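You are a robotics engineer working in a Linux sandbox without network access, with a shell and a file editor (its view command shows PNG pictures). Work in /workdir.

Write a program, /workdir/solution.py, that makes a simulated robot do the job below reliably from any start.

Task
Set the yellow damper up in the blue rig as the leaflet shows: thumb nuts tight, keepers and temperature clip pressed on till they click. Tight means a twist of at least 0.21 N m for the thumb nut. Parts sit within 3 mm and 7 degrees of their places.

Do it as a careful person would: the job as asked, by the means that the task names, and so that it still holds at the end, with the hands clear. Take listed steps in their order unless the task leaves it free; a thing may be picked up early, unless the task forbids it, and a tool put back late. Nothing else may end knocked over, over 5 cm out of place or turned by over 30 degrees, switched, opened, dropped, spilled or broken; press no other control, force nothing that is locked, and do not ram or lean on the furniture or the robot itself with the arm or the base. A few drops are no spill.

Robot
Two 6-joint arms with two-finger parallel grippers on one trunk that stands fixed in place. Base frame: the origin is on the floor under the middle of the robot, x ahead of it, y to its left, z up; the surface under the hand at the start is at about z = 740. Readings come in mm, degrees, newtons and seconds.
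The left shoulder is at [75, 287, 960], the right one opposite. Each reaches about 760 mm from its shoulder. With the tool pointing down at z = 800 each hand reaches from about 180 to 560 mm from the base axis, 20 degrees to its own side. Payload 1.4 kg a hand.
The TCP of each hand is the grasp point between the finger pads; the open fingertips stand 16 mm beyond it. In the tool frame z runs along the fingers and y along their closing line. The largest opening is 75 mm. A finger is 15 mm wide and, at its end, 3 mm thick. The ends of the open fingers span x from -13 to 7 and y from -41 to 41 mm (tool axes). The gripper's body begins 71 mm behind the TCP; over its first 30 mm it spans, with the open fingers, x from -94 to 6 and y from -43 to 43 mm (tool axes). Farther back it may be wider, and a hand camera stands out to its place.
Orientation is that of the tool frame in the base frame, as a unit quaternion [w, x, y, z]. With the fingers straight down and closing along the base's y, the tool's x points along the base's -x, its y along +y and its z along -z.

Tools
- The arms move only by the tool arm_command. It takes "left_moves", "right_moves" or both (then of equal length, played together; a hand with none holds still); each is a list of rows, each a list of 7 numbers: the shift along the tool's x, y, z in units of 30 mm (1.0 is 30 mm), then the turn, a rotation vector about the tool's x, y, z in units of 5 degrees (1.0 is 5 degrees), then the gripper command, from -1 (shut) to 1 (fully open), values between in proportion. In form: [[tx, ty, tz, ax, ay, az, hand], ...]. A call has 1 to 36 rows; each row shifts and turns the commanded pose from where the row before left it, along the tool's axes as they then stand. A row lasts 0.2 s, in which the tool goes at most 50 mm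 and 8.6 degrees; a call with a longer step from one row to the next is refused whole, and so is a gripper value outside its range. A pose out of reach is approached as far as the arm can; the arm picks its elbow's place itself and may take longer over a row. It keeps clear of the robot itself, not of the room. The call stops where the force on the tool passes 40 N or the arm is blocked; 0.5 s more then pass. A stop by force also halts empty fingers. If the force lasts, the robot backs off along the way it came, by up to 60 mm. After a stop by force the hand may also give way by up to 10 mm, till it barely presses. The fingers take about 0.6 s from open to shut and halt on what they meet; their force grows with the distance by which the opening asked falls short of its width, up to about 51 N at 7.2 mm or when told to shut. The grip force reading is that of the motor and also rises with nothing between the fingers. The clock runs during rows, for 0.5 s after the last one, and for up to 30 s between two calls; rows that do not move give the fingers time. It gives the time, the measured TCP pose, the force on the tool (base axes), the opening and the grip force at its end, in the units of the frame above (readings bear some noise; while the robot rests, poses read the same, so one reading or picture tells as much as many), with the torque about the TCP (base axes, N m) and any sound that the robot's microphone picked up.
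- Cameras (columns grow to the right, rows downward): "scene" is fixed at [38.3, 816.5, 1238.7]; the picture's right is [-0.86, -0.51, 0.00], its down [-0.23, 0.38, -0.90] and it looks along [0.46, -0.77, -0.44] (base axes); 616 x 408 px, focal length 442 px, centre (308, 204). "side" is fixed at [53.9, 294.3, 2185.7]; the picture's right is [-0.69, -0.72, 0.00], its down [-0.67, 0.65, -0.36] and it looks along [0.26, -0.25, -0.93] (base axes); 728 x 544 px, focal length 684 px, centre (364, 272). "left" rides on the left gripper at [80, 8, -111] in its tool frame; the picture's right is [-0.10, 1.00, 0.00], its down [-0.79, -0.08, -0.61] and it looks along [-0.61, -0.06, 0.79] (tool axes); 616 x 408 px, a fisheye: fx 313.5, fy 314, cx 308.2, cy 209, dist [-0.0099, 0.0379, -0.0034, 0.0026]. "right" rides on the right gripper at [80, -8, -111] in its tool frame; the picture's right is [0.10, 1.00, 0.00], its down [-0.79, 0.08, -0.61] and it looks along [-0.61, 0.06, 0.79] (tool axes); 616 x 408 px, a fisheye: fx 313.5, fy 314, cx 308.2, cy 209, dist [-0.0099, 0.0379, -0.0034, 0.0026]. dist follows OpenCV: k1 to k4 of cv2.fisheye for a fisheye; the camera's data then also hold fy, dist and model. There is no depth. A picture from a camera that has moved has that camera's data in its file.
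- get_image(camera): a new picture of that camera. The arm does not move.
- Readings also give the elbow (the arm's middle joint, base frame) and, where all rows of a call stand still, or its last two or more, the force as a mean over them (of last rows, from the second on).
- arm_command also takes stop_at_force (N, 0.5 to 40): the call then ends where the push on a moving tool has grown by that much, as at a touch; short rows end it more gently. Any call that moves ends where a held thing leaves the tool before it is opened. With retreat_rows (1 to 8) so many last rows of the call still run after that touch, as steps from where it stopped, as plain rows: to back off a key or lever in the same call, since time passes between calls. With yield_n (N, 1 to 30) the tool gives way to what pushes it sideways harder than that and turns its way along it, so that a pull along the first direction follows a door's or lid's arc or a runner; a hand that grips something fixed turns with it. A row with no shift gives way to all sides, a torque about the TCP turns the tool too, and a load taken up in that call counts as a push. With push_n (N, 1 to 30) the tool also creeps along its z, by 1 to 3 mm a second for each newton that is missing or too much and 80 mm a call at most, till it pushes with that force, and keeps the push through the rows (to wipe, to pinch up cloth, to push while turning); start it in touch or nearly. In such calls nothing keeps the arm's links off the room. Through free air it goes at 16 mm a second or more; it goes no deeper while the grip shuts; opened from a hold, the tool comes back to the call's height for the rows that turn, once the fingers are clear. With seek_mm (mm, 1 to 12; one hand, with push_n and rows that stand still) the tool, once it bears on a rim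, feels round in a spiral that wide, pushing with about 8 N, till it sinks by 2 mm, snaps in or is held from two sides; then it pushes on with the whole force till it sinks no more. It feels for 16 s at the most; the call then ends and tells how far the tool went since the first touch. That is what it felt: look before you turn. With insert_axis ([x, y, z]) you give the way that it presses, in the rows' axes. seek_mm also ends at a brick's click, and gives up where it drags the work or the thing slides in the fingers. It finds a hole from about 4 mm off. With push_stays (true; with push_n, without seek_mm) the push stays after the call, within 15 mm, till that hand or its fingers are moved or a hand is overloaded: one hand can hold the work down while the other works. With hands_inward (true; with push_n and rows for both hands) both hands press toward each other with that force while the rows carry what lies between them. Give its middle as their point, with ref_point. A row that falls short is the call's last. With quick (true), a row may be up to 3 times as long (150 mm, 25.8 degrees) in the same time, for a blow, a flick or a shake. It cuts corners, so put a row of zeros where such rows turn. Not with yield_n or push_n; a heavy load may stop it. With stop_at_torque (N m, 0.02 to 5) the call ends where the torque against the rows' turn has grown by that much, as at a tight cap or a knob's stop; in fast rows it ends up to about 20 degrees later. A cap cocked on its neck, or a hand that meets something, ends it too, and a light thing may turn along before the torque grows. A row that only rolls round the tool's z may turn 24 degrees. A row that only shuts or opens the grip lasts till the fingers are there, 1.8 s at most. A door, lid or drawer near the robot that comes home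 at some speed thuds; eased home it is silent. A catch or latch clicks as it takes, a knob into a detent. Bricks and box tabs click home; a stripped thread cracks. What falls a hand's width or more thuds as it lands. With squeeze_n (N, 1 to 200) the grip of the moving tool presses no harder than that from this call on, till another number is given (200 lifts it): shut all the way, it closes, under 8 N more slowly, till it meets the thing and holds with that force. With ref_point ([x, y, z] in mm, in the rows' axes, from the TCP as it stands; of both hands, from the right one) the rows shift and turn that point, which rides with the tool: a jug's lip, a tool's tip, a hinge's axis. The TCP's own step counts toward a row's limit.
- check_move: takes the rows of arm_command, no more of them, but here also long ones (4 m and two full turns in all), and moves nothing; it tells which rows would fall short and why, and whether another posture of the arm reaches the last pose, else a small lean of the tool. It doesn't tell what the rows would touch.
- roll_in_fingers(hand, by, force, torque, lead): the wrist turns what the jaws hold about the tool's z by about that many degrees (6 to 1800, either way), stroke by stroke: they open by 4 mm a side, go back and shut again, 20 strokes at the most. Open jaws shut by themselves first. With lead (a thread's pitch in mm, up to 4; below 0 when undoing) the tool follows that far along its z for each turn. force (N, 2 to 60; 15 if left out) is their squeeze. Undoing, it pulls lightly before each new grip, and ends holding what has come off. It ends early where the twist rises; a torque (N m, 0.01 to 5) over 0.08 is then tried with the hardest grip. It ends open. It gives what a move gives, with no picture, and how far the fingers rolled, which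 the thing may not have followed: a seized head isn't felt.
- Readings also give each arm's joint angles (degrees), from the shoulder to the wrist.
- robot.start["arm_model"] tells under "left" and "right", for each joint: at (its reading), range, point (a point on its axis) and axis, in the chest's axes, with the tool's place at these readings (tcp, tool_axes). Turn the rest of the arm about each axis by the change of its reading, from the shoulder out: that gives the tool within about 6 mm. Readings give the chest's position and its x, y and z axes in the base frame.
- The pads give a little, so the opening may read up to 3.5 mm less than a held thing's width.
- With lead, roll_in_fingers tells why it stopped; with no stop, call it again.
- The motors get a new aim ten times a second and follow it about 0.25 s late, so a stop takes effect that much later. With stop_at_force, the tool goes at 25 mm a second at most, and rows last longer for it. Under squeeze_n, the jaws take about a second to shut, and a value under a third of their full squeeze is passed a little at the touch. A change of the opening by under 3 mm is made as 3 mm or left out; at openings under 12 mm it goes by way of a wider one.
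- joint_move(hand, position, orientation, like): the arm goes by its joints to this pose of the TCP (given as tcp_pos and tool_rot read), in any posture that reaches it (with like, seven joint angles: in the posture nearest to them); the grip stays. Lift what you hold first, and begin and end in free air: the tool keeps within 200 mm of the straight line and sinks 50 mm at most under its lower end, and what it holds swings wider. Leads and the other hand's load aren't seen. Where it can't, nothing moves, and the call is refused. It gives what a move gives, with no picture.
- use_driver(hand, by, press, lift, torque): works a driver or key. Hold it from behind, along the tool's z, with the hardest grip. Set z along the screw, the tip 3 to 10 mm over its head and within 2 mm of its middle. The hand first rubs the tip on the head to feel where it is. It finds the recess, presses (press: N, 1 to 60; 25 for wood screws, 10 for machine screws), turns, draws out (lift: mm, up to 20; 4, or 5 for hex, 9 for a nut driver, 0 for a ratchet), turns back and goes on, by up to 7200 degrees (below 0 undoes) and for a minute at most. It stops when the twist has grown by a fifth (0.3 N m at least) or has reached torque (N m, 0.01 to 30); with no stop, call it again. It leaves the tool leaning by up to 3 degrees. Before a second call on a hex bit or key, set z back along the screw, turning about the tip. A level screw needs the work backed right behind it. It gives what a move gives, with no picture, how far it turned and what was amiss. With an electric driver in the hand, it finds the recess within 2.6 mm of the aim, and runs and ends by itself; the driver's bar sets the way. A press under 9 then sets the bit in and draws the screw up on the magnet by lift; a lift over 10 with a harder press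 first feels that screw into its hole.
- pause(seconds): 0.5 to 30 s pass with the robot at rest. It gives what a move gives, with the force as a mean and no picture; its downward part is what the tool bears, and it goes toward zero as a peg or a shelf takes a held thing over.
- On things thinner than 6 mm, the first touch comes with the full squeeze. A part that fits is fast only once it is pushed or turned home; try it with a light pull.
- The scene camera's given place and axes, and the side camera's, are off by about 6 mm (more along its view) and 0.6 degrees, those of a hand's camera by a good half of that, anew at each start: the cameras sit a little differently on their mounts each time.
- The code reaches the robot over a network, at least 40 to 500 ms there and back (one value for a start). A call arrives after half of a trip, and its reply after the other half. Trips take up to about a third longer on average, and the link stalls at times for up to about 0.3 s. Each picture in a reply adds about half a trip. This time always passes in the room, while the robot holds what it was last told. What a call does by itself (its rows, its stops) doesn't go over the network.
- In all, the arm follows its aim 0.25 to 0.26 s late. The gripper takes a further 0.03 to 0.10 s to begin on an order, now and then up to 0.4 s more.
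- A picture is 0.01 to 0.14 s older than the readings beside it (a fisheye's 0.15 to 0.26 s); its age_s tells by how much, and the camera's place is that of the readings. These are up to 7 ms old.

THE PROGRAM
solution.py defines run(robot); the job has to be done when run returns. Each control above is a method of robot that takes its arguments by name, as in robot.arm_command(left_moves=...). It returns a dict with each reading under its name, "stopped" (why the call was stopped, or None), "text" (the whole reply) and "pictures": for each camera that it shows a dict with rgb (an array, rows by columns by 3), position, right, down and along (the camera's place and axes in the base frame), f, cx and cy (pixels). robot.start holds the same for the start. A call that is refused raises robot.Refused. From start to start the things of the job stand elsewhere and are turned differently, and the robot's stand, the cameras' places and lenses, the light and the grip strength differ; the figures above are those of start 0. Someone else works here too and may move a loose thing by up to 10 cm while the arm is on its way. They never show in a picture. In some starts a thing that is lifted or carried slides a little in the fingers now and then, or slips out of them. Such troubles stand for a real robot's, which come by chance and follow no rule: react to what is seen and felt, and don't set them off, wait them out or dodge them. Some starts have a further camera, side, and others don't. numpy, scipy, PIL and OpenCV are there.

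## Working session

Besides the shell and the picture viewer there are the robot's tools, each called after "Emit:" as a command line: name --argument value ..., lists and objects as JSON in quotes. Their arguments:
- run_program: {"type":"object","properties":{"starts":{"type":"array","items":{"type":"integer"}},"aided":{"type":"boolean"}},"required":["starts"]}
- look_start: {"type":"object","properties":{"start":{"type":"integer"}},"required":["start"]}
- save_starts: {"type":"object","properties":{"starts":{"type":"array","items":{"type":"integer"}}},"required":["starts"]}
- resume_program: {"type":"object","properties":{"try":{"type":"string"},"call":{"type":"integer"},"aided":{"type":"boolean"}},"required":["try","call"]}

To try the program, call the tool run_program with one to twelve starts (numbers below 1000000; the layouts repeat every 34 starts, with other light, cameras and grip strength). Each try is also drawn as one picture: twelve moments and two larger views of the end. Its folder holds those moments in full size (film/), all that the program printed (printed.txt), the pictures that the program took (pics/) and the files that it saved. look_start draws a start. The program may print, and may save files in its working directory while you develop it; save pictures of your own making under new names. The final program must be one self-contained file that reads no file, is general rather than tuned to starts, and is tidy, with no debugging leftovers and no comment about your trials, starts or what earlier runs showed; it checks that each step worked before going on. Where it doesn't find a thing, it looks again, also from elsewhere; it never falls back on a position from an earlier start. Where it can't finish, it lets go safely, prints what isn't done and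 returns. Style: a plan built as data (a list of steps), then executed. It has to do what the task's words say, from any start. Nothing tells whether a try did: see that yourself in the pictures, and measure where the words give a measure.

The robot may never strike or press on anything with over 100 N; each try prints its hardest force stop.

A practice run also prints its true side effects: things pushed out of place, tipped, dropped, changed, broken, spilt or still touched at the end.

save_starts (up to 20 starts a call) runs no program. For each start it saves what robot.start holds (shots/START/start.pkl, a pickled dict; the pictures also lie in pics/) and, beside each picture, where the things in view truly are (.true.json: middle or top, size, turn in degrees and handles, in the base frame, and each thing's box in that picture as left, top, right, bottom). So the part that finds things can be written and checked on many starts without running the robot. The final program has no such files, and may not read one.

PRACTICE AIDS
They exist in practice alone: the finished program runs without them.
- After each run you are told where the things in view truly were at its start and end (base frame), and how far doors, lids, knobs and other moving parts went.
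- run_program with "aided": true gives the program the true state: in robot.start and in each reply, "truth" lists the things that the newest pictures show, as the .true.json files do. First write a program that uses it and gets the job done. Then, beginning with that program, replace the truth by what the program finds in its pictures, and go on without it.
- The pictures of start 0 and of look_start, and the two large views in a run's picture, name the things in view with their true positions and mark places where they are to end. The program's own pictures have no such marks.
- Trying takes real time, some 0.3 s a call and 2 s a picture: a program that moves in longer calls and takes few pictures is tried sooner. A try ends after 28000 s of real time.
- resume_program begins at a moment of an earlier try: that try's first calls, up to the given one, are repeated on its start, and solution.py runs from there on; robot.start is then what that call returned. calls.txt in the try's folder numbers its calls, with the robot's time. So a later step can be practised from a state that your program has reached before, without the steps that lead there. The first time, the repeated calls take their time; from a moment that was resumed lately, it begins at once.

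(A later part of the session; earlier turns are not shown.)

```bash
cd /workdir; cat src/i_plan.py src/d_parts.py
```

```text
# ---------------------------------------------------------------- planning grasps and routes

FINGER_END = np.array([-1.0, 0.0, 9.5])  # the middle of the fingers' ends
GAP = 5.0                                # between an open finger and its part
FIELD = np.array([[-420, 420], [-760, 760]])
REGRASP_COST = 12.0


@functools.cache
def skin_of(shape, spacing):
    return shape.skin(spacing).astype(np.float32)


class Terrain:
    """How high things stand over each square millimetre of the table."""

    def __init__(self, bodies):
        self.heights = np.zeros(np.ptp(FIELD, axis=1), np.float32)
        for shape, pose in bodies:
            points = apply(pose, skin_of(shape, 2.5 if shape in (LEAFLET.shape, PEDESTAL) else 0.9))
            np.maximum.at(self.heights, self.index(points), points[:, 2])
        self.grown = {}

    def index(self, points):
        return tuple(np.clip(points[..., axis] - low + 0.5, 0, high - low - 1).astype(np.int32)
                     for axis, (low, high) in enumerate(FIELD))

    def within(self, radius):
        """The greatest height within a radius of each cell."""
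        if radius not in self.grown:
            span = np.arange(-int(radius), int(radius) + 1)
            disc = np.hypot(span, span[:, None]) <= radius if radius < 15 else np.ones((len(span),) * 2)
            self.grown[radius] = cv2.dilate(self.heights, disc.astype(np.uint8))
        return self.grown[radius]

    def headroom(self, points, radius):
        """How far sets of points (..., n, 3) are above everything within a radius."""
        return (points[..., 2] - self.within(radius)[self.index(points)]).min(-1)

    def free_spots(self, room, count):
        """Places spread over the near part of the table that have that much room about them."""
        spots = cells([(-240, 60), (-440, 441)], 0.0, 20).reshape(-1, 3)
        rooms = cv2.distanceTransform((self.heights < 1).astype(np.uint8), cv2.DIST_L2, 5)[self.index(spots)]
        merits, chosen = np.where(rooms > room, np.minimum(rooms, room + 30) - np.abs(spots[:, 1]) / 8, -np.inf), []
        while len(chosen) < count and np.isfinite(merits.max()):
            chosen.append(spots[merits.argmax()])
            merits[norm(spots - chosen[-1]) < 75] = -np.inf
        return chosen


def arm_room(hand, joints, terrain):
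    """How far the wrist and forearm stay from everything on the table."""
    elbow, cuff, wrist = np.moveaxis(apply(hand.base, skeleton(hand.side, joints + hand.offsets)[1][..., 2:5, :]), -2, 0)
    spine = np.stack([wrist, cuff, 0.7 * cuff + 0.3 * elbow, 0.4 * cuff + 0.6 * elbow], -2)
    return terrain.headroom(spine, 50) - 50


def finger_points(widths, gap=GAP):
    """Points (..., n, 3) that bound the fingers between shut on these widths and open."""
    half = np.asarray(widths)[..., None, None] / 2 * Y
    finger = np.concatenate([INNER_FACE + half, OUTER_FACE + half + gap * Y], -2)
    return np.concatenate([finger, finger * (1, -1, 1)], -2)


def carried(poses, points):
    return points @ np.swapaxes(poses[..., :3, :3], -1, -2) + poses[..., None, :3, 3]


class Grasps:
    def __init__(self, kind, poses, widths, costs):
        copies = np.array([flat(0, 0, 0, yaw) for yaw in np.arange(0, 360, 360 / kind.symmetry)])
        self.poses = copies[:, None] @ np.array(poses)  # of the tool in the part's frame: (copies, grasps, 4, 4)
        self.widths, self.costs = np.array(widths), np.array(costs)


@functools.cache
def grasps_of(kind):
    poses, widths, costs = [], [], []
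    for (point, axis, width, cost), swing in itertools.product(kind.holds, np.arange(0, 360, 7.5)):
        along = turn(axis, swing) @ np.cross(axis, np.cross(axis, Y if abs(axis[2]) > 0.9 else Z))
        along /= norm(along)
        pose = frame(point, np.c_[np.cross(axis, along), axis, along]) @ frame(-FINGER_END)
        if min(rest[2, :3] @ along for rest in kind.rests) < -0.35:
            hand = np.vstack([finger_points(width + 2 * GAP, 0), HOUSING])
            if kind.shape.distance(apply(pose, hand)).min() > 3:
                poses.append(pose), widths.append(width), costs.append(cost)
    return Grasps(kind, poses, widths, costs)


def grasp_costs(hand, grasps, pose, terrain, lift=15, push=0):
    """What each grasp costs on a part at a pose: infinite where the hand can't get there and lift it.
    push: the newtons with which the part has to be pressed down."""
    tools = pose @ grasps.poses
    costs = np.full(tools.shape[:2], np.inf)
    chosen = np.nonzero((tools[..., 2, 2] < -0.36) & (np.abs(tools[..., 2, 1]) < 0.45))
    tools = tools[chosen]
    joints = hand.joints_for(tools)
    room = np.minimum(slack(joints), slack(hand.joints_for(tools + (frame(lift * Z) - frame()))) + 2)
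    room = np.minimum(room, trunk_gap(forward(hand.side, joints)) / 2 - 1)
    keep = room > 3
    keep[keep] = (terrain.headroom(carried(tools[keep], HOUSING), 11) > 3) & (arm_room(hand, joints[keep], terrain) > 5)
    tools, joints, room, chosen = tools[keep], joints[keep], room[keep], tuple(index[keep] for index in chosen)
    fingers = carried(tools.astype(np.float32), finger_points(grasps.widths[chosen[1]]).astype(np.float32))
    pitch = np.degrees(np.arcsin(tools[:, 2, 0]))
    cost = 40 / (room - 1) + ((pitch + 12) / 25) ** 2 + (joints[:, 5] / 100) ** 2 + np.maximum(3 - joints[:, 2] / 20, 0) ** 2
    origins = np.linalg.inv(grasps.poses[chosen])[:, :3, 3]
    cost += 2 * (push * np.abs(leads_to_press(hand.side, joints + hand.offsets, origins)).max(-1) / MOST_LEAD) ** 3
    cost += 3 * (terrain.headroom(carried(tools, HOUSING), 18) < 8)
    for radius, penalty in ((0, np.inf), (1.5, 6), (3, 3), (5, 1.5), (8, 0.5)):
        cost += np.where(terrain.headroom(fingers, radius) > 1.2, 0, penalty)
    costs[chosen] = cost
    return costs


def strokes(costs):
    """For the costs (..., copies, grasps) on a nut: the cost and the degrees of the best clockwise stroke from each."""
    worst = np.maximum.accumulate([np.roll(costs, count, -2) for count in range(9)])[1:]
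    totals = np.moveaxis(worst, 0, -1) + 24 / np.arange(1, 9)
    return totals.min(-1) - 3, (totals.argmin(-1) + 1) * 360 / ROUND


@dataclass
class Transfer:
    hand: Hand
    grasp: np.ndarray   # the tool's pose in the part's frame
    width: float
    target: np.ndarray  # the part's pose when it is let go
    final: bool
    stroke: float       # how far the hand can turn it there
    cost: float


def resting_places(kind, terrain, spots):
    """Poses in which a part can be set down on the table, at these spots or at free ones."""
    skin = skin_of(kind.shape, 4.0)
    spots = [spot * (1, 1, 0) for spot in spots] + terrain.free_spots(min(kind.shape.reach, 25) + 10, 8)
    for spot, rest in itertools.product(spots, kind.rests):
        for yaw in np.arange(0, 360 / kind.symmetry if rest is UPRIGHT else 360, 15):
            pose = flat(*spot, yaw) @ rest
            points = apply(pose, skin)
            if terrain.within(8)[terrain.index(points)].max() < 1 and points[:, 0].min() > TOP[0, 0] + 15:
                yield pose


def goal_costs(hand, grasps, step, terrain):
    """What each grasp costs where the step ends, and how far it can turn the part there."""
    costs = grasp_costs(hand, grasps, shifted(step.goal, step.drop * Z), terrain,
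                        step.entry - step.seat[2] - step.drop + 8, 30 * (step.finish == "click"))
    return strokes(costs) if step.finish == "screw" else (costs, np.zeros_like(costs))


def plan_transfer(hands, thing, step, terrain, shunned=()):
    """The first move of the cheapest way to bring a thing to its goal, by way of the table if need be.
    shunned: (hand, tool pose) of grasps that have failed."""
    grasps = grasps_of(thing.kind)

    def costs_at(pose):
        return np.array([grasp_costs(hand, grasps, pose, terrain) for hand in hands])

    start = costs_at(thing.pose)
    for hand, tool in shunned:
        alike = np.einsum("sgij,ij->sg", (thing.pose @ grasps.poses)[..., :3, :3], tool[:3, :3]) > 2.9
        start[hands.index(hand)] += 4 * alike
    last_costs, stroke_angles = np.swapaxes([goal_costs(hand, grasps, step, terrain) for hand in hands], 0, 1)
    targets, ends, onward = [step.goal], [last_costs], np.zeros(1)
    if (start.min(1) + last_costs.min(1) + grasps.costs).min() > REGRASP_COST + 6 and not step.carries(thing):
        targets += resting_places(thing.kind, terrain, [thing.pose[:3, 3]])
        ends += map(costs_at, targets[1:])
        best = np.array([end.min(1) for end in ends])
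        onward = np.r_[0, np.full(len(targets) - 1, np.inf)]
        for _ in range(3):
            by_grasp = (best + onward[:, None, None]).min(0) + grasps.costs
            onward[1:] = REGRASP_COST + (best[1:] + by_grasp).min((1, 2), initial=np.inf)
    totals = np.array([end.min(1) for end in ends]) + onward[:, None, None] + start.min(1) + grasps.costs
    target, hand, grasp = np.unravel_index(totals.argmin(), totals.shape)
    if not np.isfinite(totals.min()):
        return None
    copies = [costs[hand, :, grasp].argmin() for costs in (start, ends[target])]
    first, last = grasps.poses[copies, grasp]
    return Transfer(hands[hand], first, grasps.widths[grasp], targets[target] @ last @ inverse(first), target == 0,
                    stroke_angles[hand, copies[1], grasp], totals.min())


def route(hand, end, points, terrain):
    """Joint angles that take the hand from where it is to a pose, lifting points (tool frame) over everything."""
    blend = np.r_[np.zeros(4), np.linspace(0, 1, 25), np.ones(4)]
    start, goal = hand.joints_for(hand.pose), hand.joints_for(end)
    poses = hand.pose_at(start + blend[:, None] * (goal - start))
    ramps = np.clip(np.minimum(np.arange(len(blend)), np.arange(len(blend))[::-1]) / 4, 0, 1)
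    for _ in range(3):
        poses[:, 0, 3] += ramps * np.maximum(14 - trunk_gap(forward(hand.side, hand.joints_for(poses))), 0)
    rooms = np.minimum(terrain.headroom(carried(poses, points), 22), arm_room(hand, hand.joints_for(poses), terrain))
    lifts = np.maximum(18 - rooms, 0)
    poses[:, 2, 3] += ramps * np.max(lifts - 400 * np.abs(blend - blend[:, None]), 1)
    path = np.clip(hand.joints_for(hand.within_reach(poses)), LOWEST + 3, HIGHEST - 3)
    return paced(hand.side, [hand.joints, *path[1:-1], goal])


def viewpoints(hand, point, terrain, distance=170.0):
    """Tool poses from which the hand's camera has a point in the clear part of its picture."""
    sight = hand.mount[:3, :3] @ turn(X, 17) @ Z
    tools = np.array([frame(point, pointing(heading(hand.side, apply(inverse(hand.base), point)) + yaw, pitch))
                      for yaw in range(-105, 106, 15) for pitch in range(-30, 51, 10)])
    tools = tools @ frame(-hand.mount[:3, 3] - distance * sight)
    joints = hand.joints_for(tools)
    clear = terrain.headroom(carried(tools, np.vstack([finger_points(FULL_OPENING, 0), HOUSING])), 22) > 12
    clear &= arm_room(hand, joints, terrain) > 15
    eyes = (tools @ hand.mount)[:, :3, 3]
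    lines = point + np.linspace(0.25, 1, 40)[:, None] * (eyes[:, None] - point)
    return tools[clear & (terrain.headroom(lines, 3) > 0) & (slack(joints) > 5) & (trunk_gap(forward(hand.side, joints)) > 12)]


# ---------------------------------------------------------------- the parts (z = 0 at the bottom)

def ring(radius, bore, height, bevel, foot=0.6):
    shape = Shape(1.2).cylinder((0, 0), radius, (foot, height - 0.1), "foot sides")
    return shape.circle((0, 0, height), radius - bevel).circle((0, 0, height), bore)


def block(xs, ys, height, holes, pin_top):
    """A block with dowel holes and an upright pin at the origin."""
    shape = Shape(1.5).box(xs, ys, (0.2, height), "top foot sides")
    for hole in holes:
        shape.circle((*hole, height), 4.2)
    return shape.cylinder((0, 0), 4.9, (height, pin_top - 0.2), "sides").circle((0, 0, pin_top), 3.8)


def bush_shape():
    return ring(14.2, 5.1, 27.2, 0.35, 20).cylinder((0, 0), 10.35, (2, 20), "foot sides")


def keeper_shape():
    return Shape(1.0).cylinder((0, 0), 7.8, (0.5, 13), "foot sides").cylinder((0, 0), 5.9, (13, 14.7), "top")


def damper_shape():
    shape = Shape(1.5)
    for y in (-125, 125):
        shape.cylinder((0, y), 16.8, (8.6, 27.2), "top foot sides").circle((0, y, 28), 11.8)
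    shape.spacing = 2.5
    shape.cylinder((0, 18), 18, (-16.7, 104.9), "top foot sides", 1).cylinder((0, 18), 5.3, (-108, -16.7), "sides", 1)
    return shape.circle((0, 54.6, 18), 18, 1).circle((0, 75.7, 18), 18, 1)


def sensor_shape():
    shape = Shape(1.2)
    for y in (-100, 100):
        shape.cylinder((0, y), 7.3, (5, 11.3), "top").circle((0, y, 11.3), 3.9)
    shape.spacing = 2.0
    shape.box((-8, 8), (-23, 85), (1.7, 14.2), "top foot sides").rectangle((-4.7, 4.7), (-0.2, 60.2), 15.9)
    return shape.cylinder((0, 8), 2.5, (-93, -23), "", 1)


def clip_shape():
    shape = Shape(1.5).box((-22.7, 22.7), (-9.6, 9.6), (26.2, 30.5), "top foot sides")
    for xs in ((-22.7, -19), (19, 22.7)):
        shape.box(xs, (-9.6, 9.6), (0.5, 26.2), "foot sides")
    shape.box((-11.8, 11.8), (-9.6, 9.6), (31, 46), "sides").rectangle((-11.6, 11.6), (-8.2, 8.2), 47.5)
    return shape.circle((-5, 0, 48.3), 1.9).circle((5, 0, 48.3), 1.9)


def stand_shape():
    shape = Shape(2.0).box((-25, 25), (-55, 55), (0.5, 6), "top")
    for y in (-30, 30):
        shape.cylinder((0, y), 8, (6, 19), "").cylinder((0, y), 3.5, (19, 26), "")
    return shape


def leaflet_shape():
    """The leaflet, which leans back from its foot at x = 0."""
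    shape, lean = Shape(4.0), 0.554
    for z in range(0, 280, 20):
        shape.box((lean * z, lean * z + 40), (-210, 210), (z, z + 20), "")
    return shape.path([(100 * lean, -210, 100), (0, -210, 2), (0, 210, 2), (100 * lean, 210, 100)])


def holds(points, axes, width, cost=0.0):
    """Ways to pinch a part: where the fingers' ends meet it, and along which axis. Later points cost more."""
    return [(np.array(point, float), axis, width, cost + 0.25 * rank) for rank, point in enumerate(points) for axis in axes]


def up(x, y, heights):
    return [(x, y, z) for z in heights]


ACROSS, LENGTHWISE = (X, -X), (Y, -Y)
ALL_ROUND = [turn(Z, yaw) @ X for yaw in range(0, 360, 15)]
UPRIGHT = frame()
ROUND = 24


@dataclass(eq=False)
class Kind:
    name: str
    shape: Shape
    colours: tuple             # its colours, as the pictures are sorted into them
    level: float               # the height at which its outline is sought
    symmetry: int = 1          # how many times it repeats in a turn about its z
    holds: list = field(default_factory=list)
    rests: tuple = (UPRIGHT,)  # the poses in which it can lie on the table
    lookalikes: tuple = ()     # the moves about its middle after which its outline is about the same
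    plainly: float = 0.35      # the share of its edges that pictures confirm at the least
    weight: float = 0.0        # N, where it matters


LEAFLET = Kind("leaflet", leaflet_shape(), ("grey", "teal", "blue"), 2,
               lookalikes=[flat(0, y, 0) for y in (-50, -25, 25, 50)])
STAND = Kind("washer stand", stand_shape(), ("grey",), 2, 2)
LOAD_CELL = Kind("load cell", block((-18, 18), (-18, 80), 20, [(0, 41), (0, 67)], 71), ("grey", "purple"), 18, 1,
                 holds([(0, y, 14) for y in (32, 42, 22)], ACROSS, 36) + holds(up(0, 0, (36, 46)), ALL_ROUND, 9.6, 2),
                 lookalikes=[flat(0, 0, 0, 180)], weight=2.3)
CROSSHEAD = Kind("crosshead", block((-28, 28), (-42, 17), 20, [(-17, -28), (17, -28)], 71), ("red",), 9, 1,
                 holds([(0, y, 14) for y in (-12, -4)], ACROSS, 56) + holds([(0, -12.5, 14)], LENGTHWISE, 59)
                 + holds(up(0, 0, (36, 46)), ALL_ROUND, 9.6, 1),
                 lookalikes=[flat(0, 0, 0, yaw) for yaw in (90, 180, 270)], weight=1.9)
SPACER = Kind("spacer", ring(14.65, 5.1, 12, 0.6), ("teal",), 8, ROUND, holds(up(0, 0, (9.5, 11, 12.5, 14)), [X], 29))
DAMPER = Kind("damper", damper_shape(), ("yellow", "green", "grey"), 18, 1,
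              [hold for roll in range(-24, 25, 8) for hold in holds(
                  [(0, y, 18) - deep * turn(Y, roll) @ Z for y in (25, 35, 45, 55) for deep in (3, -1)],
                  [turn(Y, roll) @ axis for axis in ACROSS], 36, abs(roll) / 8)], weight=6.3)
BUSH = Kind("bush", bush_shape(), ("red",), 18, ROUND, holds(up(0, 0, (24, 26, 28, 30)), [X], 29))
WASHER = Kind("washer", ring(15.7, 5.6, 3.1, 0), ("grey",), 2, ROUND, holds(up(0, 0, (3, 4.5, 6)), [X], 32), plainly=0.17)
NUT = Kind("thumb nut", ring(14.8, 5.5, 15.6, 0.4, 6).cylinder((0, 0), 10, (0, 6), ""), ("yellow",), 8, ROUND,
           holds(up(0, 0, (10, 11.5, 13, 14.5)), [X], 30), plainly=0.3)
SENSOR = Kind("sensor", sensor_shape(), ("purple", "grey"), 8, 1,
              holds([(0, y, z) for y in (20, 5, 35, 50) for z in (10, 13)], ACROSS, 16)
              + holds([(0, -34, z) for z in (10, 12.5)], ACROSS, 5, 8))
KEEPER = Kind("keeper", keeper_shape(), ("grey",), 8, ROUND, holds(up(0, 0, (9.5, 11, 12.5, 14)), [X], 16))
CLIP = Kind("temperature clip", clip_shape(), ("green",), 8, 2,
            holds([(0, y, z) for z in (41, 44) for y in (0, 4)], ACROSS, 24) + holds(up(0, 0, (38, 41)), [Y], 20, 5)
            + holds([(0, y, 24) for y in (2, 4.5)], ACROSS, 45.4, 1) + holds([(0, y, 36.6) for y in (2, 4.5)], (Z, -Z), 21.5, 2),
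            (frame((0, 25, 9.8), turn(X, 90)), UPRIGHT))
SADDLE = Kind("saddle", block((-46, 46), (-13, 13), 11.7, [(-34, 0), (34, 0)], 45), ("grey",), 8, 2,
              holds(up(0, 0, (9.5, 11, 12.5)), [Y], 26) + holds(up(0, 0, (25, 30)), ALL_ROUND[:12], 9.6, 1))
WEIGHT = Kind("weight", ring(24.8, 5.4, 13.2, 0), ("grey",), 8, ROUND, holds(up(0, 0, (9.5, 11, 12.5, 14)), [X], 50),
              weight=1.7)


@dataclass(eq=False)
class Thing:
    kind: Kind
    pose: np.ndarray

    @property
    def body(self):
        return self.kind.shape, self.pose

    def distance(self, points):
        return self.kind.shape.distance(apply(inverse(self.pose), points))

    def overlaps(self, other):
        return other.distance(apply(self.pose, self.kind.shape.points)).min() < -2 or self.apart(other.pose) < 12

    def apart(self, pose):
        """How far its middle is from where it would be at that pose."""
        return norm(apply(self.pose, self.kind.shape.middle) - apply(pose, self.kind.shape.middle))
```

```bash
cd /workdir; cat dev.py bm.py pl.py ed.py
```

```text
import sys;sys.path.insert(0,'/workdir')
import sol
from sol import *
import pickle,time,os,re
np.set_printoptions(suppress=True,precision=2,linewidth=200)
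KINDS={k.name:k for k in vars(sol).values() if isinstance(k,Kind)}
TRUE={'load cell':'load cell','crosshead':'crosshead block','damper':'test damper','spacer':'eye spacer','bush':'eye bush','washer':'eye washer','weight':'load weight','sensor':'stroke sensor','saddle':'load saddle','thumb nut':'thumb nut','keeper':'sensor keeper'}
class Spy:
    def __init__(s,robot,n=0): s.r=robot;s.n=n;s.start=robot.start;s.Refused=robot.Refused;s.truth=None;s.t=robot.start.get('time_s',0);s.f=open('calls.log','a')
    def __getattr__(s,k):
        def call(**kw):
            r=getattr(s.r,k)(**kw);s.n+=1;s.truth=r.get('truth',s.truth);s.t=r.get('time_s',s.t)
            h='left' if 'left_moves' in kw or kw.get('hand')=='left' else 'right'
            if k!='get_image':
                t=r['text'];ex=[l for l in t.split('\n') if not re.match(r'(left|right)[_ ]|time_s|chest',l)]
                s.f.write('%d %s %.1f %s %s F%s T%s w%s %s %s\n'%(s.n,k,s.t,h,r.get(h+'_tcp_pos'),r.get(h+'_ft_force'),r.get(h+'_wrist_torque'),r.get(h+'_grip_width'),{a:(len(b) if 'moves' in a else b) for a,b in kw.items() if a not in('position','orientation','like','hand')},' | '.join(ex)[:600]));s.f.flush()
            return r
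        return call
class G: spy=None;k=0;last=None;f=None;views=[]
def say(*a):
    if G.f is None: G.f=open('log.txt','a')
    print('[%d %.0f]'%(G.spy.n,G.spy.t),*[('%.2f'%x if isinstance(x,float) else x) for x in a],file=G.f,flush=True)
def note(*a):
    if len(a)>1 and isinstance(a[1],View):
        v,bodies,fit=a[1:4]
        if G.last is None or G.last[0] is not v:
            G.k+=1;G.last=(v,cv2.resize(v.rgb[...,::-1].copy(),None,fx=2,fy=2,interpolation=cv2.INTER_CUBIC))
            os.makedirs('o',exist_ok=True)
        im=G.last[1];col=(255,0,255) if a[0]!='rig' else (0,255,0)
        for u in v.project(v.visible_edges(bodies)[0]): cv2.circle(im,tuple(((u+.5)*32-8).astype(int)),12,col,-1,cv2.LINE_AA,4)
        cv2.imwrite('o/%04d.jpg'%G.spy.n,im)
        names={id(k.shape):k.name for k in KINDS.values()}
        with open('views.pkl','ab') as f: pickle.dump(dict(n=G.spy.n,tag=a[0],png=cv2.imencode('.png',v.rgb)[1],free=cv2.imencode('.png',v.free)[1],pose=v.pose,focal=v.focal,centre=v.centre,lens=v.lens,tool=v.pose@inverse(v.hand.mount),hand=v.hand.name,wood=v.hand.wood,bodies=[(names.get(id(s),'rig'),p) for s,p in bodies],truth=G.spy.truth,support=fit.support),f)
        say(a[0],'step',fit.step,'sup',fit.support,'n',fit.count,*a[4:])
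    else: say(*a)
sol.note=note
def dump(b,name):
    hs=[{k:v for k,v in vars(h).items() if k!='robot'} for h in b.hands]
    pickle.dump((G.spy.n,hs,[[(t.kind.name,t.pose) for t in L] for L in (b.loose,b.placed)],b.working and b.working.name),open(name+'.pkl','wb'));say('checkpoint',name)
def restore(robot,path):
    n,hs,L,w=pickle.load(open(path,'rb'));G.spy=Spy(robot,n);b=Fitter.__new__(Fitter);b.hands=[]
    for d in hs:
        h=Hand.__new__(Hand);h.heard='';vars(h).update(d);h.robot=G.spy;b.hands.append(h)
    b.loose,b.placed=[[Thing(KINDS[k],p) for k,p in l] for l in L];b.working=next((h for h in b.hands if h.name==w),None)
    b.grip=b.doubtful=None;b.shunned=[];b.chance=np.random.default_rng(0)
    return b
def fresh(robot):
    G.spy=Spy(robot);return Fitter(G.spy)
def survey(b):
    views=b.survey();pickle.dump([dict(hand=v.hand.name,links=v.links,png=cv2.imencode('.png',v.rgb)[1]) for v in views]+[G.spy.start],open('sv.pkl','wb'));dump(b,'c0')
def go(b,first=None,last=18):
    first=len(b.placed) if first is None else first
    for i in range(first,last):
        t=time.process_time();ok=b.carry_out(STEPS[i]);say('STEP',i,'ok' if ok else 'FAILED','cpu',time.process_time()-t,tr(STEPS[i].kind))
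        if not ok: print('FAILED',i);break
        dump(b,'c%d'%(i+1))
    if last==18: b.stand_down(STEPS[i])
def tr(kind):
    return [(t['centre'],t['yaw'],t['tilt'],t['foot_top_z']) for t in G.spy.truth or [] if t['name']==TRUE.get(kind.name) or 'clip' in t['name'] and kind is CLIP]
_cmd=Hand.command
def _command(h,aims,hold=0,**o):
    a0,q0=h.aim.copy(),h.joints.copy();r=_cmd(h,aims,hold,**o)
    with open('moves.pkl','ab') as f: pickle.dump(dict(n=G.spy.n,hand=h.name,a0=a0,q0=q0,aims=np.array(aims),hold=hold,q1=h.joints.copy(),F=h.force,T=h.torque,w=h.width,touch=h.touching,stop=r,load=h.load.copy()),f)
    return r
Hand.command=_command
def peek(h,kind):
    os.makedirs('o',exist_ok=True);v=h.look();cv2.imwrite('o/%04d.jpg'%G.spy.n,cv2.resize(v.rgb[...,::-1].copy(),None,fx=2,fy=2,interpolation=cv2.INTER_CUBIC));return tr(kind)
import os,sys,glob,json
os.environ['OMP_NUM_THREADS']='1'
from dev import *
import dev
class R: start={};Refused=Exception
MID={'load cell':(0,31,35.5),'crosshead':(0,-12.5,35.5),'damper':(0,0,18),'spacer':(0,0,6),'bush':(0,0,13.5),'washer':(0,0,1.5),'weight':(0,0,7),'sensor':(0,0,8),'saddle':(0,0,22.5),'thumb nut':(0,0,8),'keeper':(0,0,7.5)}
sol.note=lambda *a:None
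def rest(path):
    cwd=os.getcwd();path=os.path.abspath(path);os.chdir('/tmp');b=restore(R,path);os.chdir(cwd);return b
def load(d):
    b=rest(d+'/c0.pkl');sv=pickle.load(open(d+'/sv.pkl','rb'));st=sv[-1];views=[]
    for r in sv[:-1]:
        h=next(h for h in b.hands if h.name==r['hand']);p=dict(st['pictures'][h.name]);p['rgb']=cv2.imdecode(r['png'],1)
        v=View(p,h.pose_at(r['links'])@h.mount);v.hand,v.links=h,r['links'];h.width=75;h.hide_fingers(v);views.append(v)
    return b,views
def truth(s):
    T={}
    for f in glob.glob(f'/workdir/shots/{s%34}/pics/*.true.json'):
        for t in json.load(open(f))['things']: T[(t['name'],tuple(t['centre']))]=t
    return list(T.values())
def start_of(d): return int(d.rstrip('/').split('start')[-1])
def origin(b):
    o=-np.mean([apply(h.base,shoulder(h.side))[:2]-shoulder(h.side)[:2] for h in b.hands],0)
    return np.round((o-(15,27.8))/50)*50+(15,27.8)
def errors(b,s):
    o=np.r_[origin(b),740];out=[]
    for t in truth(s):
        k=next(k for k,n in TRUE.items() if n==t['name']);c=[x for x in b.loose if x.kind.name==k]
        if not c: out.append((k,999,0));continue
        x=min(c,key=lambda x:norm(apply(x.pose,MID[k])+o-t['centre']))
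        out.append((k,norm((apply(x.pose,MID[k])+o-t['centre'])),wrap(yaw_of(x.pose)-t['yaw']-90,360/x.kind.symmetry)*(x.kind.symmetry<5)))
    return out
def mosaic(views,area=((-300,400),(-600,600)),z=5,cell=1.0):
    P=cells(np.array(area),z,cell);acc=np.zeros(P.shape);W=np.zeros(P.shape[:2])
    for v in views:
        px=v.project(P);t=v.pose[:3,3]-P;w=(300**2*t[...,2]/norm(t)**3)**6*sample(v.free,px,cv2.INTER_NEAREST)
        acc+=sample(v.rgb,px)*w[...,None];W+=w
    return (acc/(W[...,None]+1e-30)).astype(np.uint8)[...,::-1].copy()
def overlay(b,views,area=((-300,400),(-600,600)),cell=1.0):
    im=mosaic(views,area,5,cell)
    for t in b.loose+b.placed:
        for p in apply(t.pose,t.kind.shape.points[::2]):
            cv2.circle(im,(int((p[1]-area[1][0])/cell),int((p[0]-area[0][0])/cell)),0,(255,0,255))
    return im[::-1,::-1].copy()
def draw(v,bodies,k=2,col=(255,0,255),im=None):
    if im is None: im=cv2.resize(v.rgb[...,::-1].copy(),None,fx=k,fy=k,interpolation=cv2.INTER_CUBIC)
    for u in v.project(v.visible_edges(bodies)[0]): cv2.circle(im,tuple(((u+.5)*k*16-8).astype(int)),10,col,-1,cv2.LINE_AA,4)
    return im
def grid(ims,cols,out='/workdir/v/a.png'):
    ims=list(ims)
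    while len(ims)%cols: ims.append(ims[0]*0)
    cv2.imwrite(out,np.vstack([np.hstack(ims[i:i+cols]) for i in range(0,len(ims),cols)]))
def report(b,d):
    e=errors(b,start_of(d))
    print(d,origin(b),'missing',[k.name for k in b.missing()],'bad',[(k,round(x,1),round(y)) for k,x,y in e if x>2.5 or abs(y)>2],'leaflet',[(t.pose[:2,3].round(),round(yaw_of(t.pose))) for t in b.loose if t.kind is LEAFLET],flush=True)
if __name__=='__main__':
    for d in sorted(sum([glob.glob('runs/'+a) for a in sys.argv[2:]],[]),key=start_of):
        if sys.argv[1]=='saved': b=rest(d+'/c0.pkl')
        else: b,views=load(d);b.loose=[];b.take_stock(views,TOP)
        report(b,d)
from bm import *
def plan_all(b,verbose=False):
    out=[]
    for i,step in enumerate(STEPS):
        things=sorted([t for t in b.loose if t.kind is step.kind],key=lambda t:-t.pose[1,3]);s='%d:'%i
        if not things: out.append(s+'MISSING');continue
        for k in range(5):
            for thing in things:
                tr_=plan_transfer(b.hands,thing,step,b.terrain(thing))
                if tr_: break
            if not tr_: s+='NONE(%d,%d)'%tuple(thing.pose[:2,3]);break
            s+='%s%d'%(tr_.hand.name[0],tr_.cost)
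            if tr_.final: break
            thing.pose=tr_.target;things=[thing];s+='>'
        thing.pose=step.goal;b.loose.remove(thing);b.placed.append(thing);out.append(s)
    return out
if __name__=='__main__':
    for d in sorted(sum([glob.glob('runs/'+a) for a in sys.argv[1:]],[]),key=start_of):
        b=rest(d+'/c0.pkl');t=time.time();o=plan_all(b);print(start_of(d),origin(b),' '.join(x for x in o if not re.fullmatch(r'\d+:[lr]1?\d',x) or re.search(r'[lr]1[3-9]',x)),'%.0fs'%(time.time()-t),flush=True)
def sub(f,a,b):
    f='/workdir/src/'+f if '/' not in f else f
    s=open(f).read();assert s.count(a)>=1,(f,a);open(f,'w').write(s.replace(a,b))
def between(f,a,b,new):
    f='/workdir/src/'+f
    s=open(f).read();i=s.index(a);j=s.index(b,i) if b else len(s);open(f,'w').write(s[:i]+new+s[j:])
```

```bash
cd /workdir; cat src/a_geom.py src/b_arm.py src/d_models.py src/e_view.py
```

```text
import contextlib
import copy
import functools
import itertools
from dataclasses import dataclass, field

import cv2
import numpy as np
from scipy import ndimage
from scipy.optimize import least_squares
from scipy.spatial.transform import Rotation

# ---------------------------------------------------------------- geometry (mm, degrees)

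X, Y, Z = np.eye(3)


def turn(axis, degrees):
    """Rotation matrix about a unit axis."""
    return cv2.Rodrigues(np.radians(degrees) * np.asarray(axis, float))[0]


def frame(position=(0, 0, 0), rotation=None):
    """A 4 x 4 pose."""
    pose = np.eye(4)
    pose[:3, 3] = position
    if rotation is not None:
        pose[:3, :3] = rotation
    return pose


def flat(x, y, z, yaw=0.0):
    """An upright pose."""
    return frame((x, y, z), turn(Z, yaw))


def inverse(pose):
    return frame(-pose[:3, :3].T @ pose[:3, 3], pose[:3, :3].T)


def apply(pose, points):
    return np.asarray(points, float) @ pose[:3, :3].T + pose[:3, 3]


def shifted(pose, shift):
    return frame(pose[:3, 3] + shift, pose[:3, :3])


def nudged(pose, step, about=None):
    """The pose moved by step = (shift, rotation vector), turning about a point."""
    about = pose[:3, 3] if about is None else about
    rotation = turn(step[3:], 1.0)
    return frame(rotation @ (pose[:3, 3] - about) + about + step[:3], rotation @ pose[:3, :3])


def rotation_vector(rotation):
    return np.degrees(Rotation.from_matrix(rotation).as_rotvec())


def difference(pose, origin):
    """The step that nudges origin onto pose."""
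    return np.r_[pose[:3, 3] - origin[:3, 3], rotation_vector(pose[:3, :3] @ origin[:3, :3].T)]


def yaw_of(pose):
    return np.degrees(np.arctan2(pose[1, 0] - pose[0, 1], pose[0, 0] + pose[1, 1]))


def tilt_of(pose):
    return np.degrees(np.arccos(np.clip(pose[2, 2], -1, 1)))


def wrap(degrees, period=360.0):
    return (degrees + period / 2) % period - period / 2


def norm(vector):
    return np.linalg.norm(vector, axis=-1)


# ---------------------------------------------------------------- arm kinematics

SIDES = {"left": 1.0, "right": -1.0}
LOWEST = np.array([-148.0, -88.0, 13.8, -88.0, 2.0, -118.0])
HIGHEST = np.array([173.0, 118.0, 175.0, 88.0, 178.0, 118.0])
STRAIGHTEST = 28.0  # the elbow angle below which the arm can't be relied on
UPPER_ARM, FOREARM, FOREARM_BEND, WRIST_LINK = 264.0, np.hypot(245, 60), np.arctan2(60, 245), 74.0
WRIST_IN_TOOL = np.array([-44.0, 0.0, -166.3])


def dot(first, second):
    return (first * second).sum(-1, keepdims=True)


def shoulder(side):
    return np.array([60.0, 300.0 * side, 960.0])


def skeleton(side, joints):
    """For joint angles (..., 6): the tool's poses, a point on each joint's axis, and those axes."""
    q1, q2, q3, q4, q5, q6 = np.moveaxis(np.radians(joints)[..., None], -2, 0)
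    out = X * np.cos(q1) - side * Y * np.sin(q1)
    across = np.cross(Z, out)

    def raised(angle):
        return out * np.sin(angle) + Z * np.cos(angle)

    base = shoulder(side) + 20 * out
    elbow = base + UPPER_ARM * raised(q2)
    cuff = elbow + FOREARM * raised(q2 + q3 - FOREARM_BEND)
    link, back = raised(q2 + q3 + q4), raised(q2 + q3 + q4 + np.pi / 2)
    wrist = cuff + WRIST_LINK * link
    z = link * np.sin(q5) - side * across * np.cos(q5)
    x = back * np.cos(q6) - side * np.cross(z, back) * np.sin(q6)
    poses = np.zeros(x.shape[:-1] + (4, 4))
    poses[..., :3, :] = np.stack([x, np.cross(z, x), z, wrist - WRIST_IN_TOOL[0] * x - WRIST_IN_TOOL[2] * z], -1)
    poses[..., 3, 3] = 1
    return (poses, np.stack([base - 20 * out, base, elbow, cuff, wrist, wrist], -2),
            np.stack([0 * out - side * Z, across, across, across, -side * back, -side * z], -2))


def forward(side, joints):
    return skeleton(side, joints)[0]


def backward(side, poses):
    """Joint angles for tool poses (..., 4, 4). Out of reach, the elbow comes out overstretched."""
    x, z = poses[..., :3, 0], poses[..., :3, 2]
    reach = poses[..., :3, 3] + WRIST_IN_TOOL[0] * x + WRIST_IN_TOOL[2] * z - shoulder(side)
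    radius = norm(reach[..., :2])[..., None]
    out = reach * (1, 1, 0) / radius
    pitch = np.arctan2(dot(z, out), z[..., 2:]) % (2 * np.pi)
    q5 = np.arccos(np.clip(-side * dot(z, np.cross(Z, out)), -1, 1))
    far, high = radius - 20 - WRIST_LINK * np.sin(pitch), reach[..., 2:] - WRIST_LINK * np.cos(pitch)
    cosine = (far ** 2 + high ** 2 - UPPER_ARM ** 2 - FOREARM ** 2) / (2 * UPPER_ARM * FOREARM)
    bend = np.arccos(np.clip(cosine, -1, 1)) - np.maximum(cosine - 1, 0)
    q2 = np.arctan2(far, high) - np.arctan2(FOREARM * np.sin(bend), UPPER_ARM + FOREARM * np.cos(bend))
    q3 = bend + FOREARM_BEND
    back = out * np.cos(pitch) - Z * np.sin(pitch)
    q6 = -side * np.arctan2(dot(np.cross(back, x), z), dot(back, x))
    q1 = -side * np.arctan2(out[..., 1:2], out[..., :1])
    return np.degrees(np.concatenate([q1, q2, q3, pitch - q2 - q3, q5, q6], -1))


def slack(joints):
    """Degrees to the nearest joint limit, or to where the upper arm leans on the chest."""
    room = np.minimum(joints - LOWEST, HIGHEST - joints)
    room[..., 1] = np.minimum(room[..., 1], joints[..., 1] + 22)
    room[..., 2] = np.minimum((joints[..., 2] - STRAIGHTEST) / 2, HIGHEST[2] - joints[..., 2])
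    return room.min(-1)


def trunk_gap(poses):
    """How far tool poses in the base frame are from where the arm refuses to go."""
    balls = np.array([(73, 0, -127, 13), (-22, 0, -35, 42), (-30, 0, -84, 58)])
    centres = poses[..., ::2, :3] @ balls[:, :3].T + poses[..., ::2, 3:] - ((172,), (871,))
    return (np.linalg.norm(np.maximum(centres, 0), axis=-2) - balls[:, 3]).min(-1)


def jacobian(side, joints, point):
    """How a point of the tool shifts (mm) and turns (degrees) for a degree of each joint."""
    pose, points, axes = skeleton(side, joints)
    return np.c_[np.radians(np.cross(axes, apply(pose, point) - points)), axes].T


def gravity_torques(side, joints):
    """About what each joint bears of the arm's own weight (N m)."""
    poses, points, axes = skeleton(side, joints)
    centres = [(points[..., j, :] + points[..., j + 1, :]) / 2 for j in (1, 2, 3)]
    centres += [points[..., 4, :] + along * poses[..., :3, 2] for along in (20, 80)]
    torques = np.zeros(np.shape(joints))
    for last, (mass, centre) in enumerate(zip((1.4, 1.0, 0.45, 0.4, 0.7), centres), 2):
        moments = np.cross(centre[..., None, :] - points, -9.81e-3 * mass * Z)
        torques[..., :last] += dot(moments, axes)[..., :last, 0]
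    return torques


def pointing(yaw=0.0, pitch=0.0):
    """Tool rotation: fingers down, then swung by pitch toward the heading yaw."""
    return turn(Z, yaw) @ turn(Y, -pitch) @ np.diag([-1.0, 1.0, -1.0])


def heading(side, position):
    """The direction from the shoulder to a place."""
    offset = np.asarray(position)[:2] - shoulder(side)[:2]
    return np.degrees(np.arctan2(offset[1], offset[0]))


# ---------------------------------------------------------------- the rig and the hand

TABLE = 740.0
PLATE = np.array([[-88.0, 58.0], [-243.0, 247.4]])
FULL_OPENING = 75.0


def rig_shape():
    """The rig; x = 0 is the damper's axis and z = 0 the table."""
    rig = Shape(2.5).box(*PLATE, (2, 12), "top foot")
    rig.box(PLATE[0] + (2, -2), PLATE[1] + (2, -2), (0, 14), "")
    rig.box((-22.2, 22.2), (126.2, 230.4), (12, 18.4), "top")
    rig.box((-31.4, 31.4), (-150.2, -81.7), (12, 18.3), "top")
    rig.box((-75.3, -31), (-118.1, -97.7), (12, 18.3), "")
    rig.path([(-33, -118.1, 18.4), (-75.3, -118.1, 18.4), (-75.3, -97.7, 18.4), (-33, -97.7, 18.4)])
    rig.box((-28, 28), (-243, -163), (12, 61.5), "")
    rig.rectangle((-40.1, -27.6), (156.8, 217.3), 14.3).rectangle((-15.3, 15.3), (-233.1, -172.5), 62.4)
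    rig.spacing = 1.2
    for x, y in itertools.product((-75.9, 46.3), (-230.9, 235.2)):
        rig.circle((x, y, 16.6), 4.1)
    for dowel in ((0, 214), (0, 188), (17, -131), (-17, -131)):
        rig.cylinder(dowel, 3.9, (20, 41.6))
    for post in ((34, 27), (-34, 27)):
        rig.cylinder(post, 3.8, (18, 100.6), "top").cylinder(post, 8.1, (12, 18), "top")
    for stud in ((-66, 92), (-66, -108)):
        rig.cylinder(stud, 6.9, (12, 33), "top").cylinder(stud, 2.9, (33, 50.3))
    return rig


def finger_outlines():
    """The open fingers' outlines as their camera sees them, in the tool frame."""
    fingers = Shape(1.5)
    for side in (-1, 1):
        for outline in ([(-7.2, 0.5, 14), (-14.7, 0.5, 7), (-42.2, 0.5, -35)],
                        [(6, 3.7, 11), (7.6, 6.8, -13.5), (7.4, 20.2, -45)]):
            fingers.path([(x, side * (FULL_OPENING / 2 + y), z) for x, y, z in outline])
    fingers.spacing = 0.25
    for side in (-1, 1):
        fingers.line((4, side * 38.0, 18.7), (4, side * 40.0, 18.7))
    return fingers


def finger_pieces(opening):
    """Corners of the convex pieces of the fingers and of their rack, in the tool frame."""
    levels = [(17, -8, 6, 3.5), (-13.5, -28, 8, 7), (-62, -60, 10, 27)]  # z, back, front, thickness
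    pieces = [np.array([(x, side * (opening / 2 + y), z) for z, back, front, thickness in pair
                        for x in (back, front) for y in (0, thickness)])
              for pair in zip(levels, levels[1:]) for side in (-1, 1)]
    return pieces + [np.array(list(itertools.product((-60, 10), (y, y + 25), (-56, -100))), float)
                     for y in np.arange(-62.5, 60, 25)]


def finger_skin():
    """Points on the inner and outer faces of the finger on the +y side, as if the grip were shut."""
    inner, outer = [], []
    for z in (17, 12, 7, 1, -5, -11, -18, -25, -32, -40, -48, -56, -64):
        back, front, thickness = (np.interp(-z, (-17, 13.5, 62), ends) for ends in ((-8, -44, -96), (6, 8, 10), (3.3, 8, 27)))
        for x in np.linspace(back, front, int((front - back) / (5 if z > -5 else 8)) + 2):
            inner += [(x, 0, z)] * (z > -20)
            outer.append((x, thickness, z))
    return np.array(inner), np.array(outer)


RIG = rig_shape()
INNER_FACE, OUTER_FACE = finger_skin()
PEDESTAL = Shape().box((150, 165), (-700, 700), (TABLE, 865), "")  # the robot's, in the base frame
GRIPPER_BODY = Shape().box((-96, 10), (-45, 45), (-110, -56), "").box((-60, 10), (-62, 62), (-100, -60), "")
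CAMERA_BODY = Shape().box((-13, 13), (-21, 21), (-24, 8), "")
HOUSING = np.vstack([GRIPPER_BODY.skin(16), apply(frame((80, 0, -111), turn(Y, -38)), CAMERA_BODY.skin(14)),
                     np.linspace((10, 0, -125), (80, 0, -120), 6),
                     Shape().cylinder((-44, 0), 36, (-200, -110), "").skin(24)])


# ---------------------------------------------------------------- pictures and edge fitting

TONES = np.array([[0.25, 1, 0.5], [0.5, -1, 0.5], [0.25, 0, -1]], np.float32)  # light, red, yellow


def given_camera_pose(picture):
    axes = np.array([picture["right"], picture["down"], picture["along"]], float).T
    return frame(picture["position"], Rotation.from_matrix(axes).as_matrix())


def sample(image, pixels, how=cv2.INTER_LINEAR):
    return cv2.remap(image, pixels.astype(np.float32), None, how)


class View:
    """A picture of a hand camera; pose is the camera's (x right, y down, z along)."""

    def __init__(self, picture, pose):
        self.pose = pose
        self.rgb = np.ascontiguousarray(picture["rgb"], np.uint8)
        self.focal = np.array([picture["f"], picture.get("fy", picture["f"])])
        self.centre = np.array([picture["cx"], picture["cy"]])
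        self.lens = np.r_[np.asarray(picture["dist"], float)[::-1], 1.0]
        self.free = np.zeros(self.rgb.shape[:2], np.uint8)
        self.free[4:-4, 4:-4] = 1
        self.hand = self.links = self.labels = None

    def project(self, points):
        local = (points - self.pose[:3, 3]) @ self.pose[:3, :3]
        radius = np.maximum(norm(local[..., :2]), 1e-9)
        angle = np.arctan2(radius, local[..., 2])
        bent = angle * np.polyval(self.lens, np.minimum(angle, 1.5) ** 2)
        return self.centre + self.focal * local[..., :2] * (bent / radius)[..., None]

    def rays(self, pixels):
        """The pixels' directions in the camera's axes."""
        offset = (np.asarray(pixels, float) - self.centre) / self.focal
        bent = np.maximum(norm(offset), 1e-9)
        angle = bent
        for _ in range(8):
            angle = bent / np.polyval(self.lens, angle ** 2)
        return np.concatenate([offset * (np.sin(angle) / bent)[..., None], np.cos(angle)[..., None]], -1)

    def blank_out(self, points, margin):
        """Marks what the points' hull covers as not showing the scene."""
        hull = cv2.convexHull(self.project(points).round().astype(np.int32))
        cv2.fillPoly(self.free, [hull], 0)
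        cv2.polylines(self.free, [hull], True, 0, 2 * margin + 1)

    def sees(self, points):
        return sample(self.free, self.project(points)[None], cv2.INTER_NEAREST)[0] > 0

    def visible_edges(self, bodies, others=()):
        """Edge points and tangents of bodies = [(shape, pose)] that nothing hides."""
        eye = self.pose[:3, 3]
        found = [(shape.edges(apply(inverse(pose), eye)), pose) for shape, pose in bodies]
        points = np.vstack([apply(pose, edge[0]) for edge, pose in found])
        tangents = np.vstack([edge[1] @ pose[:3, :3].T for edge, pose in found])
        keep = self.sees(points)
        for group, grow in ((bodies, -0.25), (others, 1.5)):
            for shape, pose in group:
                back = inverse(pose)
                keep[keep] = ~shape.hides(apply(back, eye), apply(back, points[keep]), grow)
        return points[keep], tangents[keep]

    def edge_profiles(self, points, tangents, reach):
        """For each edge point: its normal's gradient by the point's place, and the contrast
        at half-pixel steps along that normal."""
        pixels = self.project(points)
        slopes = np.stack([(self.project(points + 0.1 * axis) - pixels) / 0.1 for axis in np.eye(3)], -1)
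        along = np.einsum("nij,nj->ni", slopes, tangents)
        along /= np.maximum(norm(along), 1e-9)[:, None]
        normals = along[:, ::-1] * (1, -1)
        steps = np.arange(-2 * reach - 4, 2 * reach + 5) / 2
        places = pixels[:, None] + steps[:, None] * normals[:, None]
        tones = sum(sample(self.rgb, places + side * along[:, None], cv2.INTER_CUBIC) @ TONES
                    for side in (-1.0, 0.0, 1.0)) / 3
        contrast = norm(tones[:, 3:] + tones[:, 2:-1] - tones[:, 1:-2] - tones[:, :-3]) / 2
        contrast = (contrast[:, 1:] + contrast[:, :-1]) / (2 * tones[..., 0].mean(1, keepdims=True) + 60)
        contrast *= sample(self.free, places[:, 2:-2], cv2.INTER_NEAREST)
        return np.einsum("ni,nij->nj", normals, slopes), contrast


def on_level(eye, rays, z):
    """Where rays from eye meet the level z."""
    return eye + rays * ((z - eye[..., 2]) / np.minimum(rays[..., 2], -1e-3))[..., None]


def nearest_edges(contrast, expected, width):
    """For each profile the offset (pixels) of the likeliest edge about expected, and its strength."""
    left, middle, right = contrast[:, :-2], contrast[:, 1:-1], contrast[:, 2:]
    peaks = (middle > left) & (middle >= right) & (left > 0) & (right > 0)
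    steps = (np.arange(middle.shape[1]) - middle.shape[1] // 2) / 2
    offsets = steps + (right - left) / np.maximum(2 * middle - left - right, 1e-6) / 4
    strength = peaks * middle ** 2 / (middle ** 2 + 0.12 ** 2)
    score = strength * np.sqrt(middle) * np.exp(-0.5 * ((steps - expected[:, None]) / width) ** 2)
    best = np.arange(len(score)), score.argmax(1)
    return np.where(peaks[best], offsets[best], 0), strength[best]


def covariance(deviations, pose=frame()):
    """The covariance of a six-part step, from its standard deviations along and about a pose's axes."""
    axes = np.kron(np.eye(2), pose[:3, :3])
    return axes * np.maximum(deviations, 1e-3) ** 2 @ axes.T


@dataclass
class Fit:
    step: np.ndarray         # how the bodies have to be nudged
    information: np.ndarray  # inverse covariance of that step, from the pictures alone
    support: float           # share of the visible edges that the pictures confirm
    count: int               # number of visible edge points


def fit_edges(views, bodies, about, spread, others=(), reaches=(8, 4, 2, 2)):
    """Moves bodies = [(shape, pose)] as one, about a point, until their edges lie on those in
    the views. spread: standard deviations (or the covariance) of the six-part step."""
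    prior = np.linalg.inv(spread if np.ndim(spread) == 2 else covariance(spread))
    step, fit = np.zeros(6), Fit(np.zeros(6), np.zeros((6, 6)), 0.0, 0)
    for reach in reaches:
        moved = [(shape, nudged(pose, step, about)) for shape, pose in bodies]
        rows, contrasts = [], []
        for view in views:
            points, tangents = view.visible_edges(moved, others)
            if len(points):
                gradient, contrast = view.edge_profiles(points, tangents, reach)
                rows.append(np.c_[gradient, np.radians(np.cross(points - about - step[:3], gradient))])
                contrasts.append(contrast)
        if sum(map(len, rows)) < 8:
            return Fit(step, np.zeros((6, 6)), 0.0, 0)
        rows, contrast, change = np.vstack(rows), np.vstack(contrasts), np.zeros(6)
        for width in np.geomspace(reach, max(reach / 3, 0.8), 4):
            offsets, strength = nearest_edges(contrast, rows @ change, width)
            for _ in range(2):
                miss = offsets - rows @ change
                weights = strength / (1 + (miss / width) ** 2) ** 2
                information = (rows.T * weights) @ rows / max(width, 1.5) ** 2
                pull = (rows.T * weights) @ offsets / max(width, 1.5) ** 2
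                change = np.linalg.solve(information + prior, pull - prior @ step)
        step = difference(nudged(nudged(frame(about), step), change), frame(about))
        support = np.mean(strength / (1 + (offsets - rows @ change) ** 4))
        fit = Fit(step, information, float(support), len(rows))
    return fit
```

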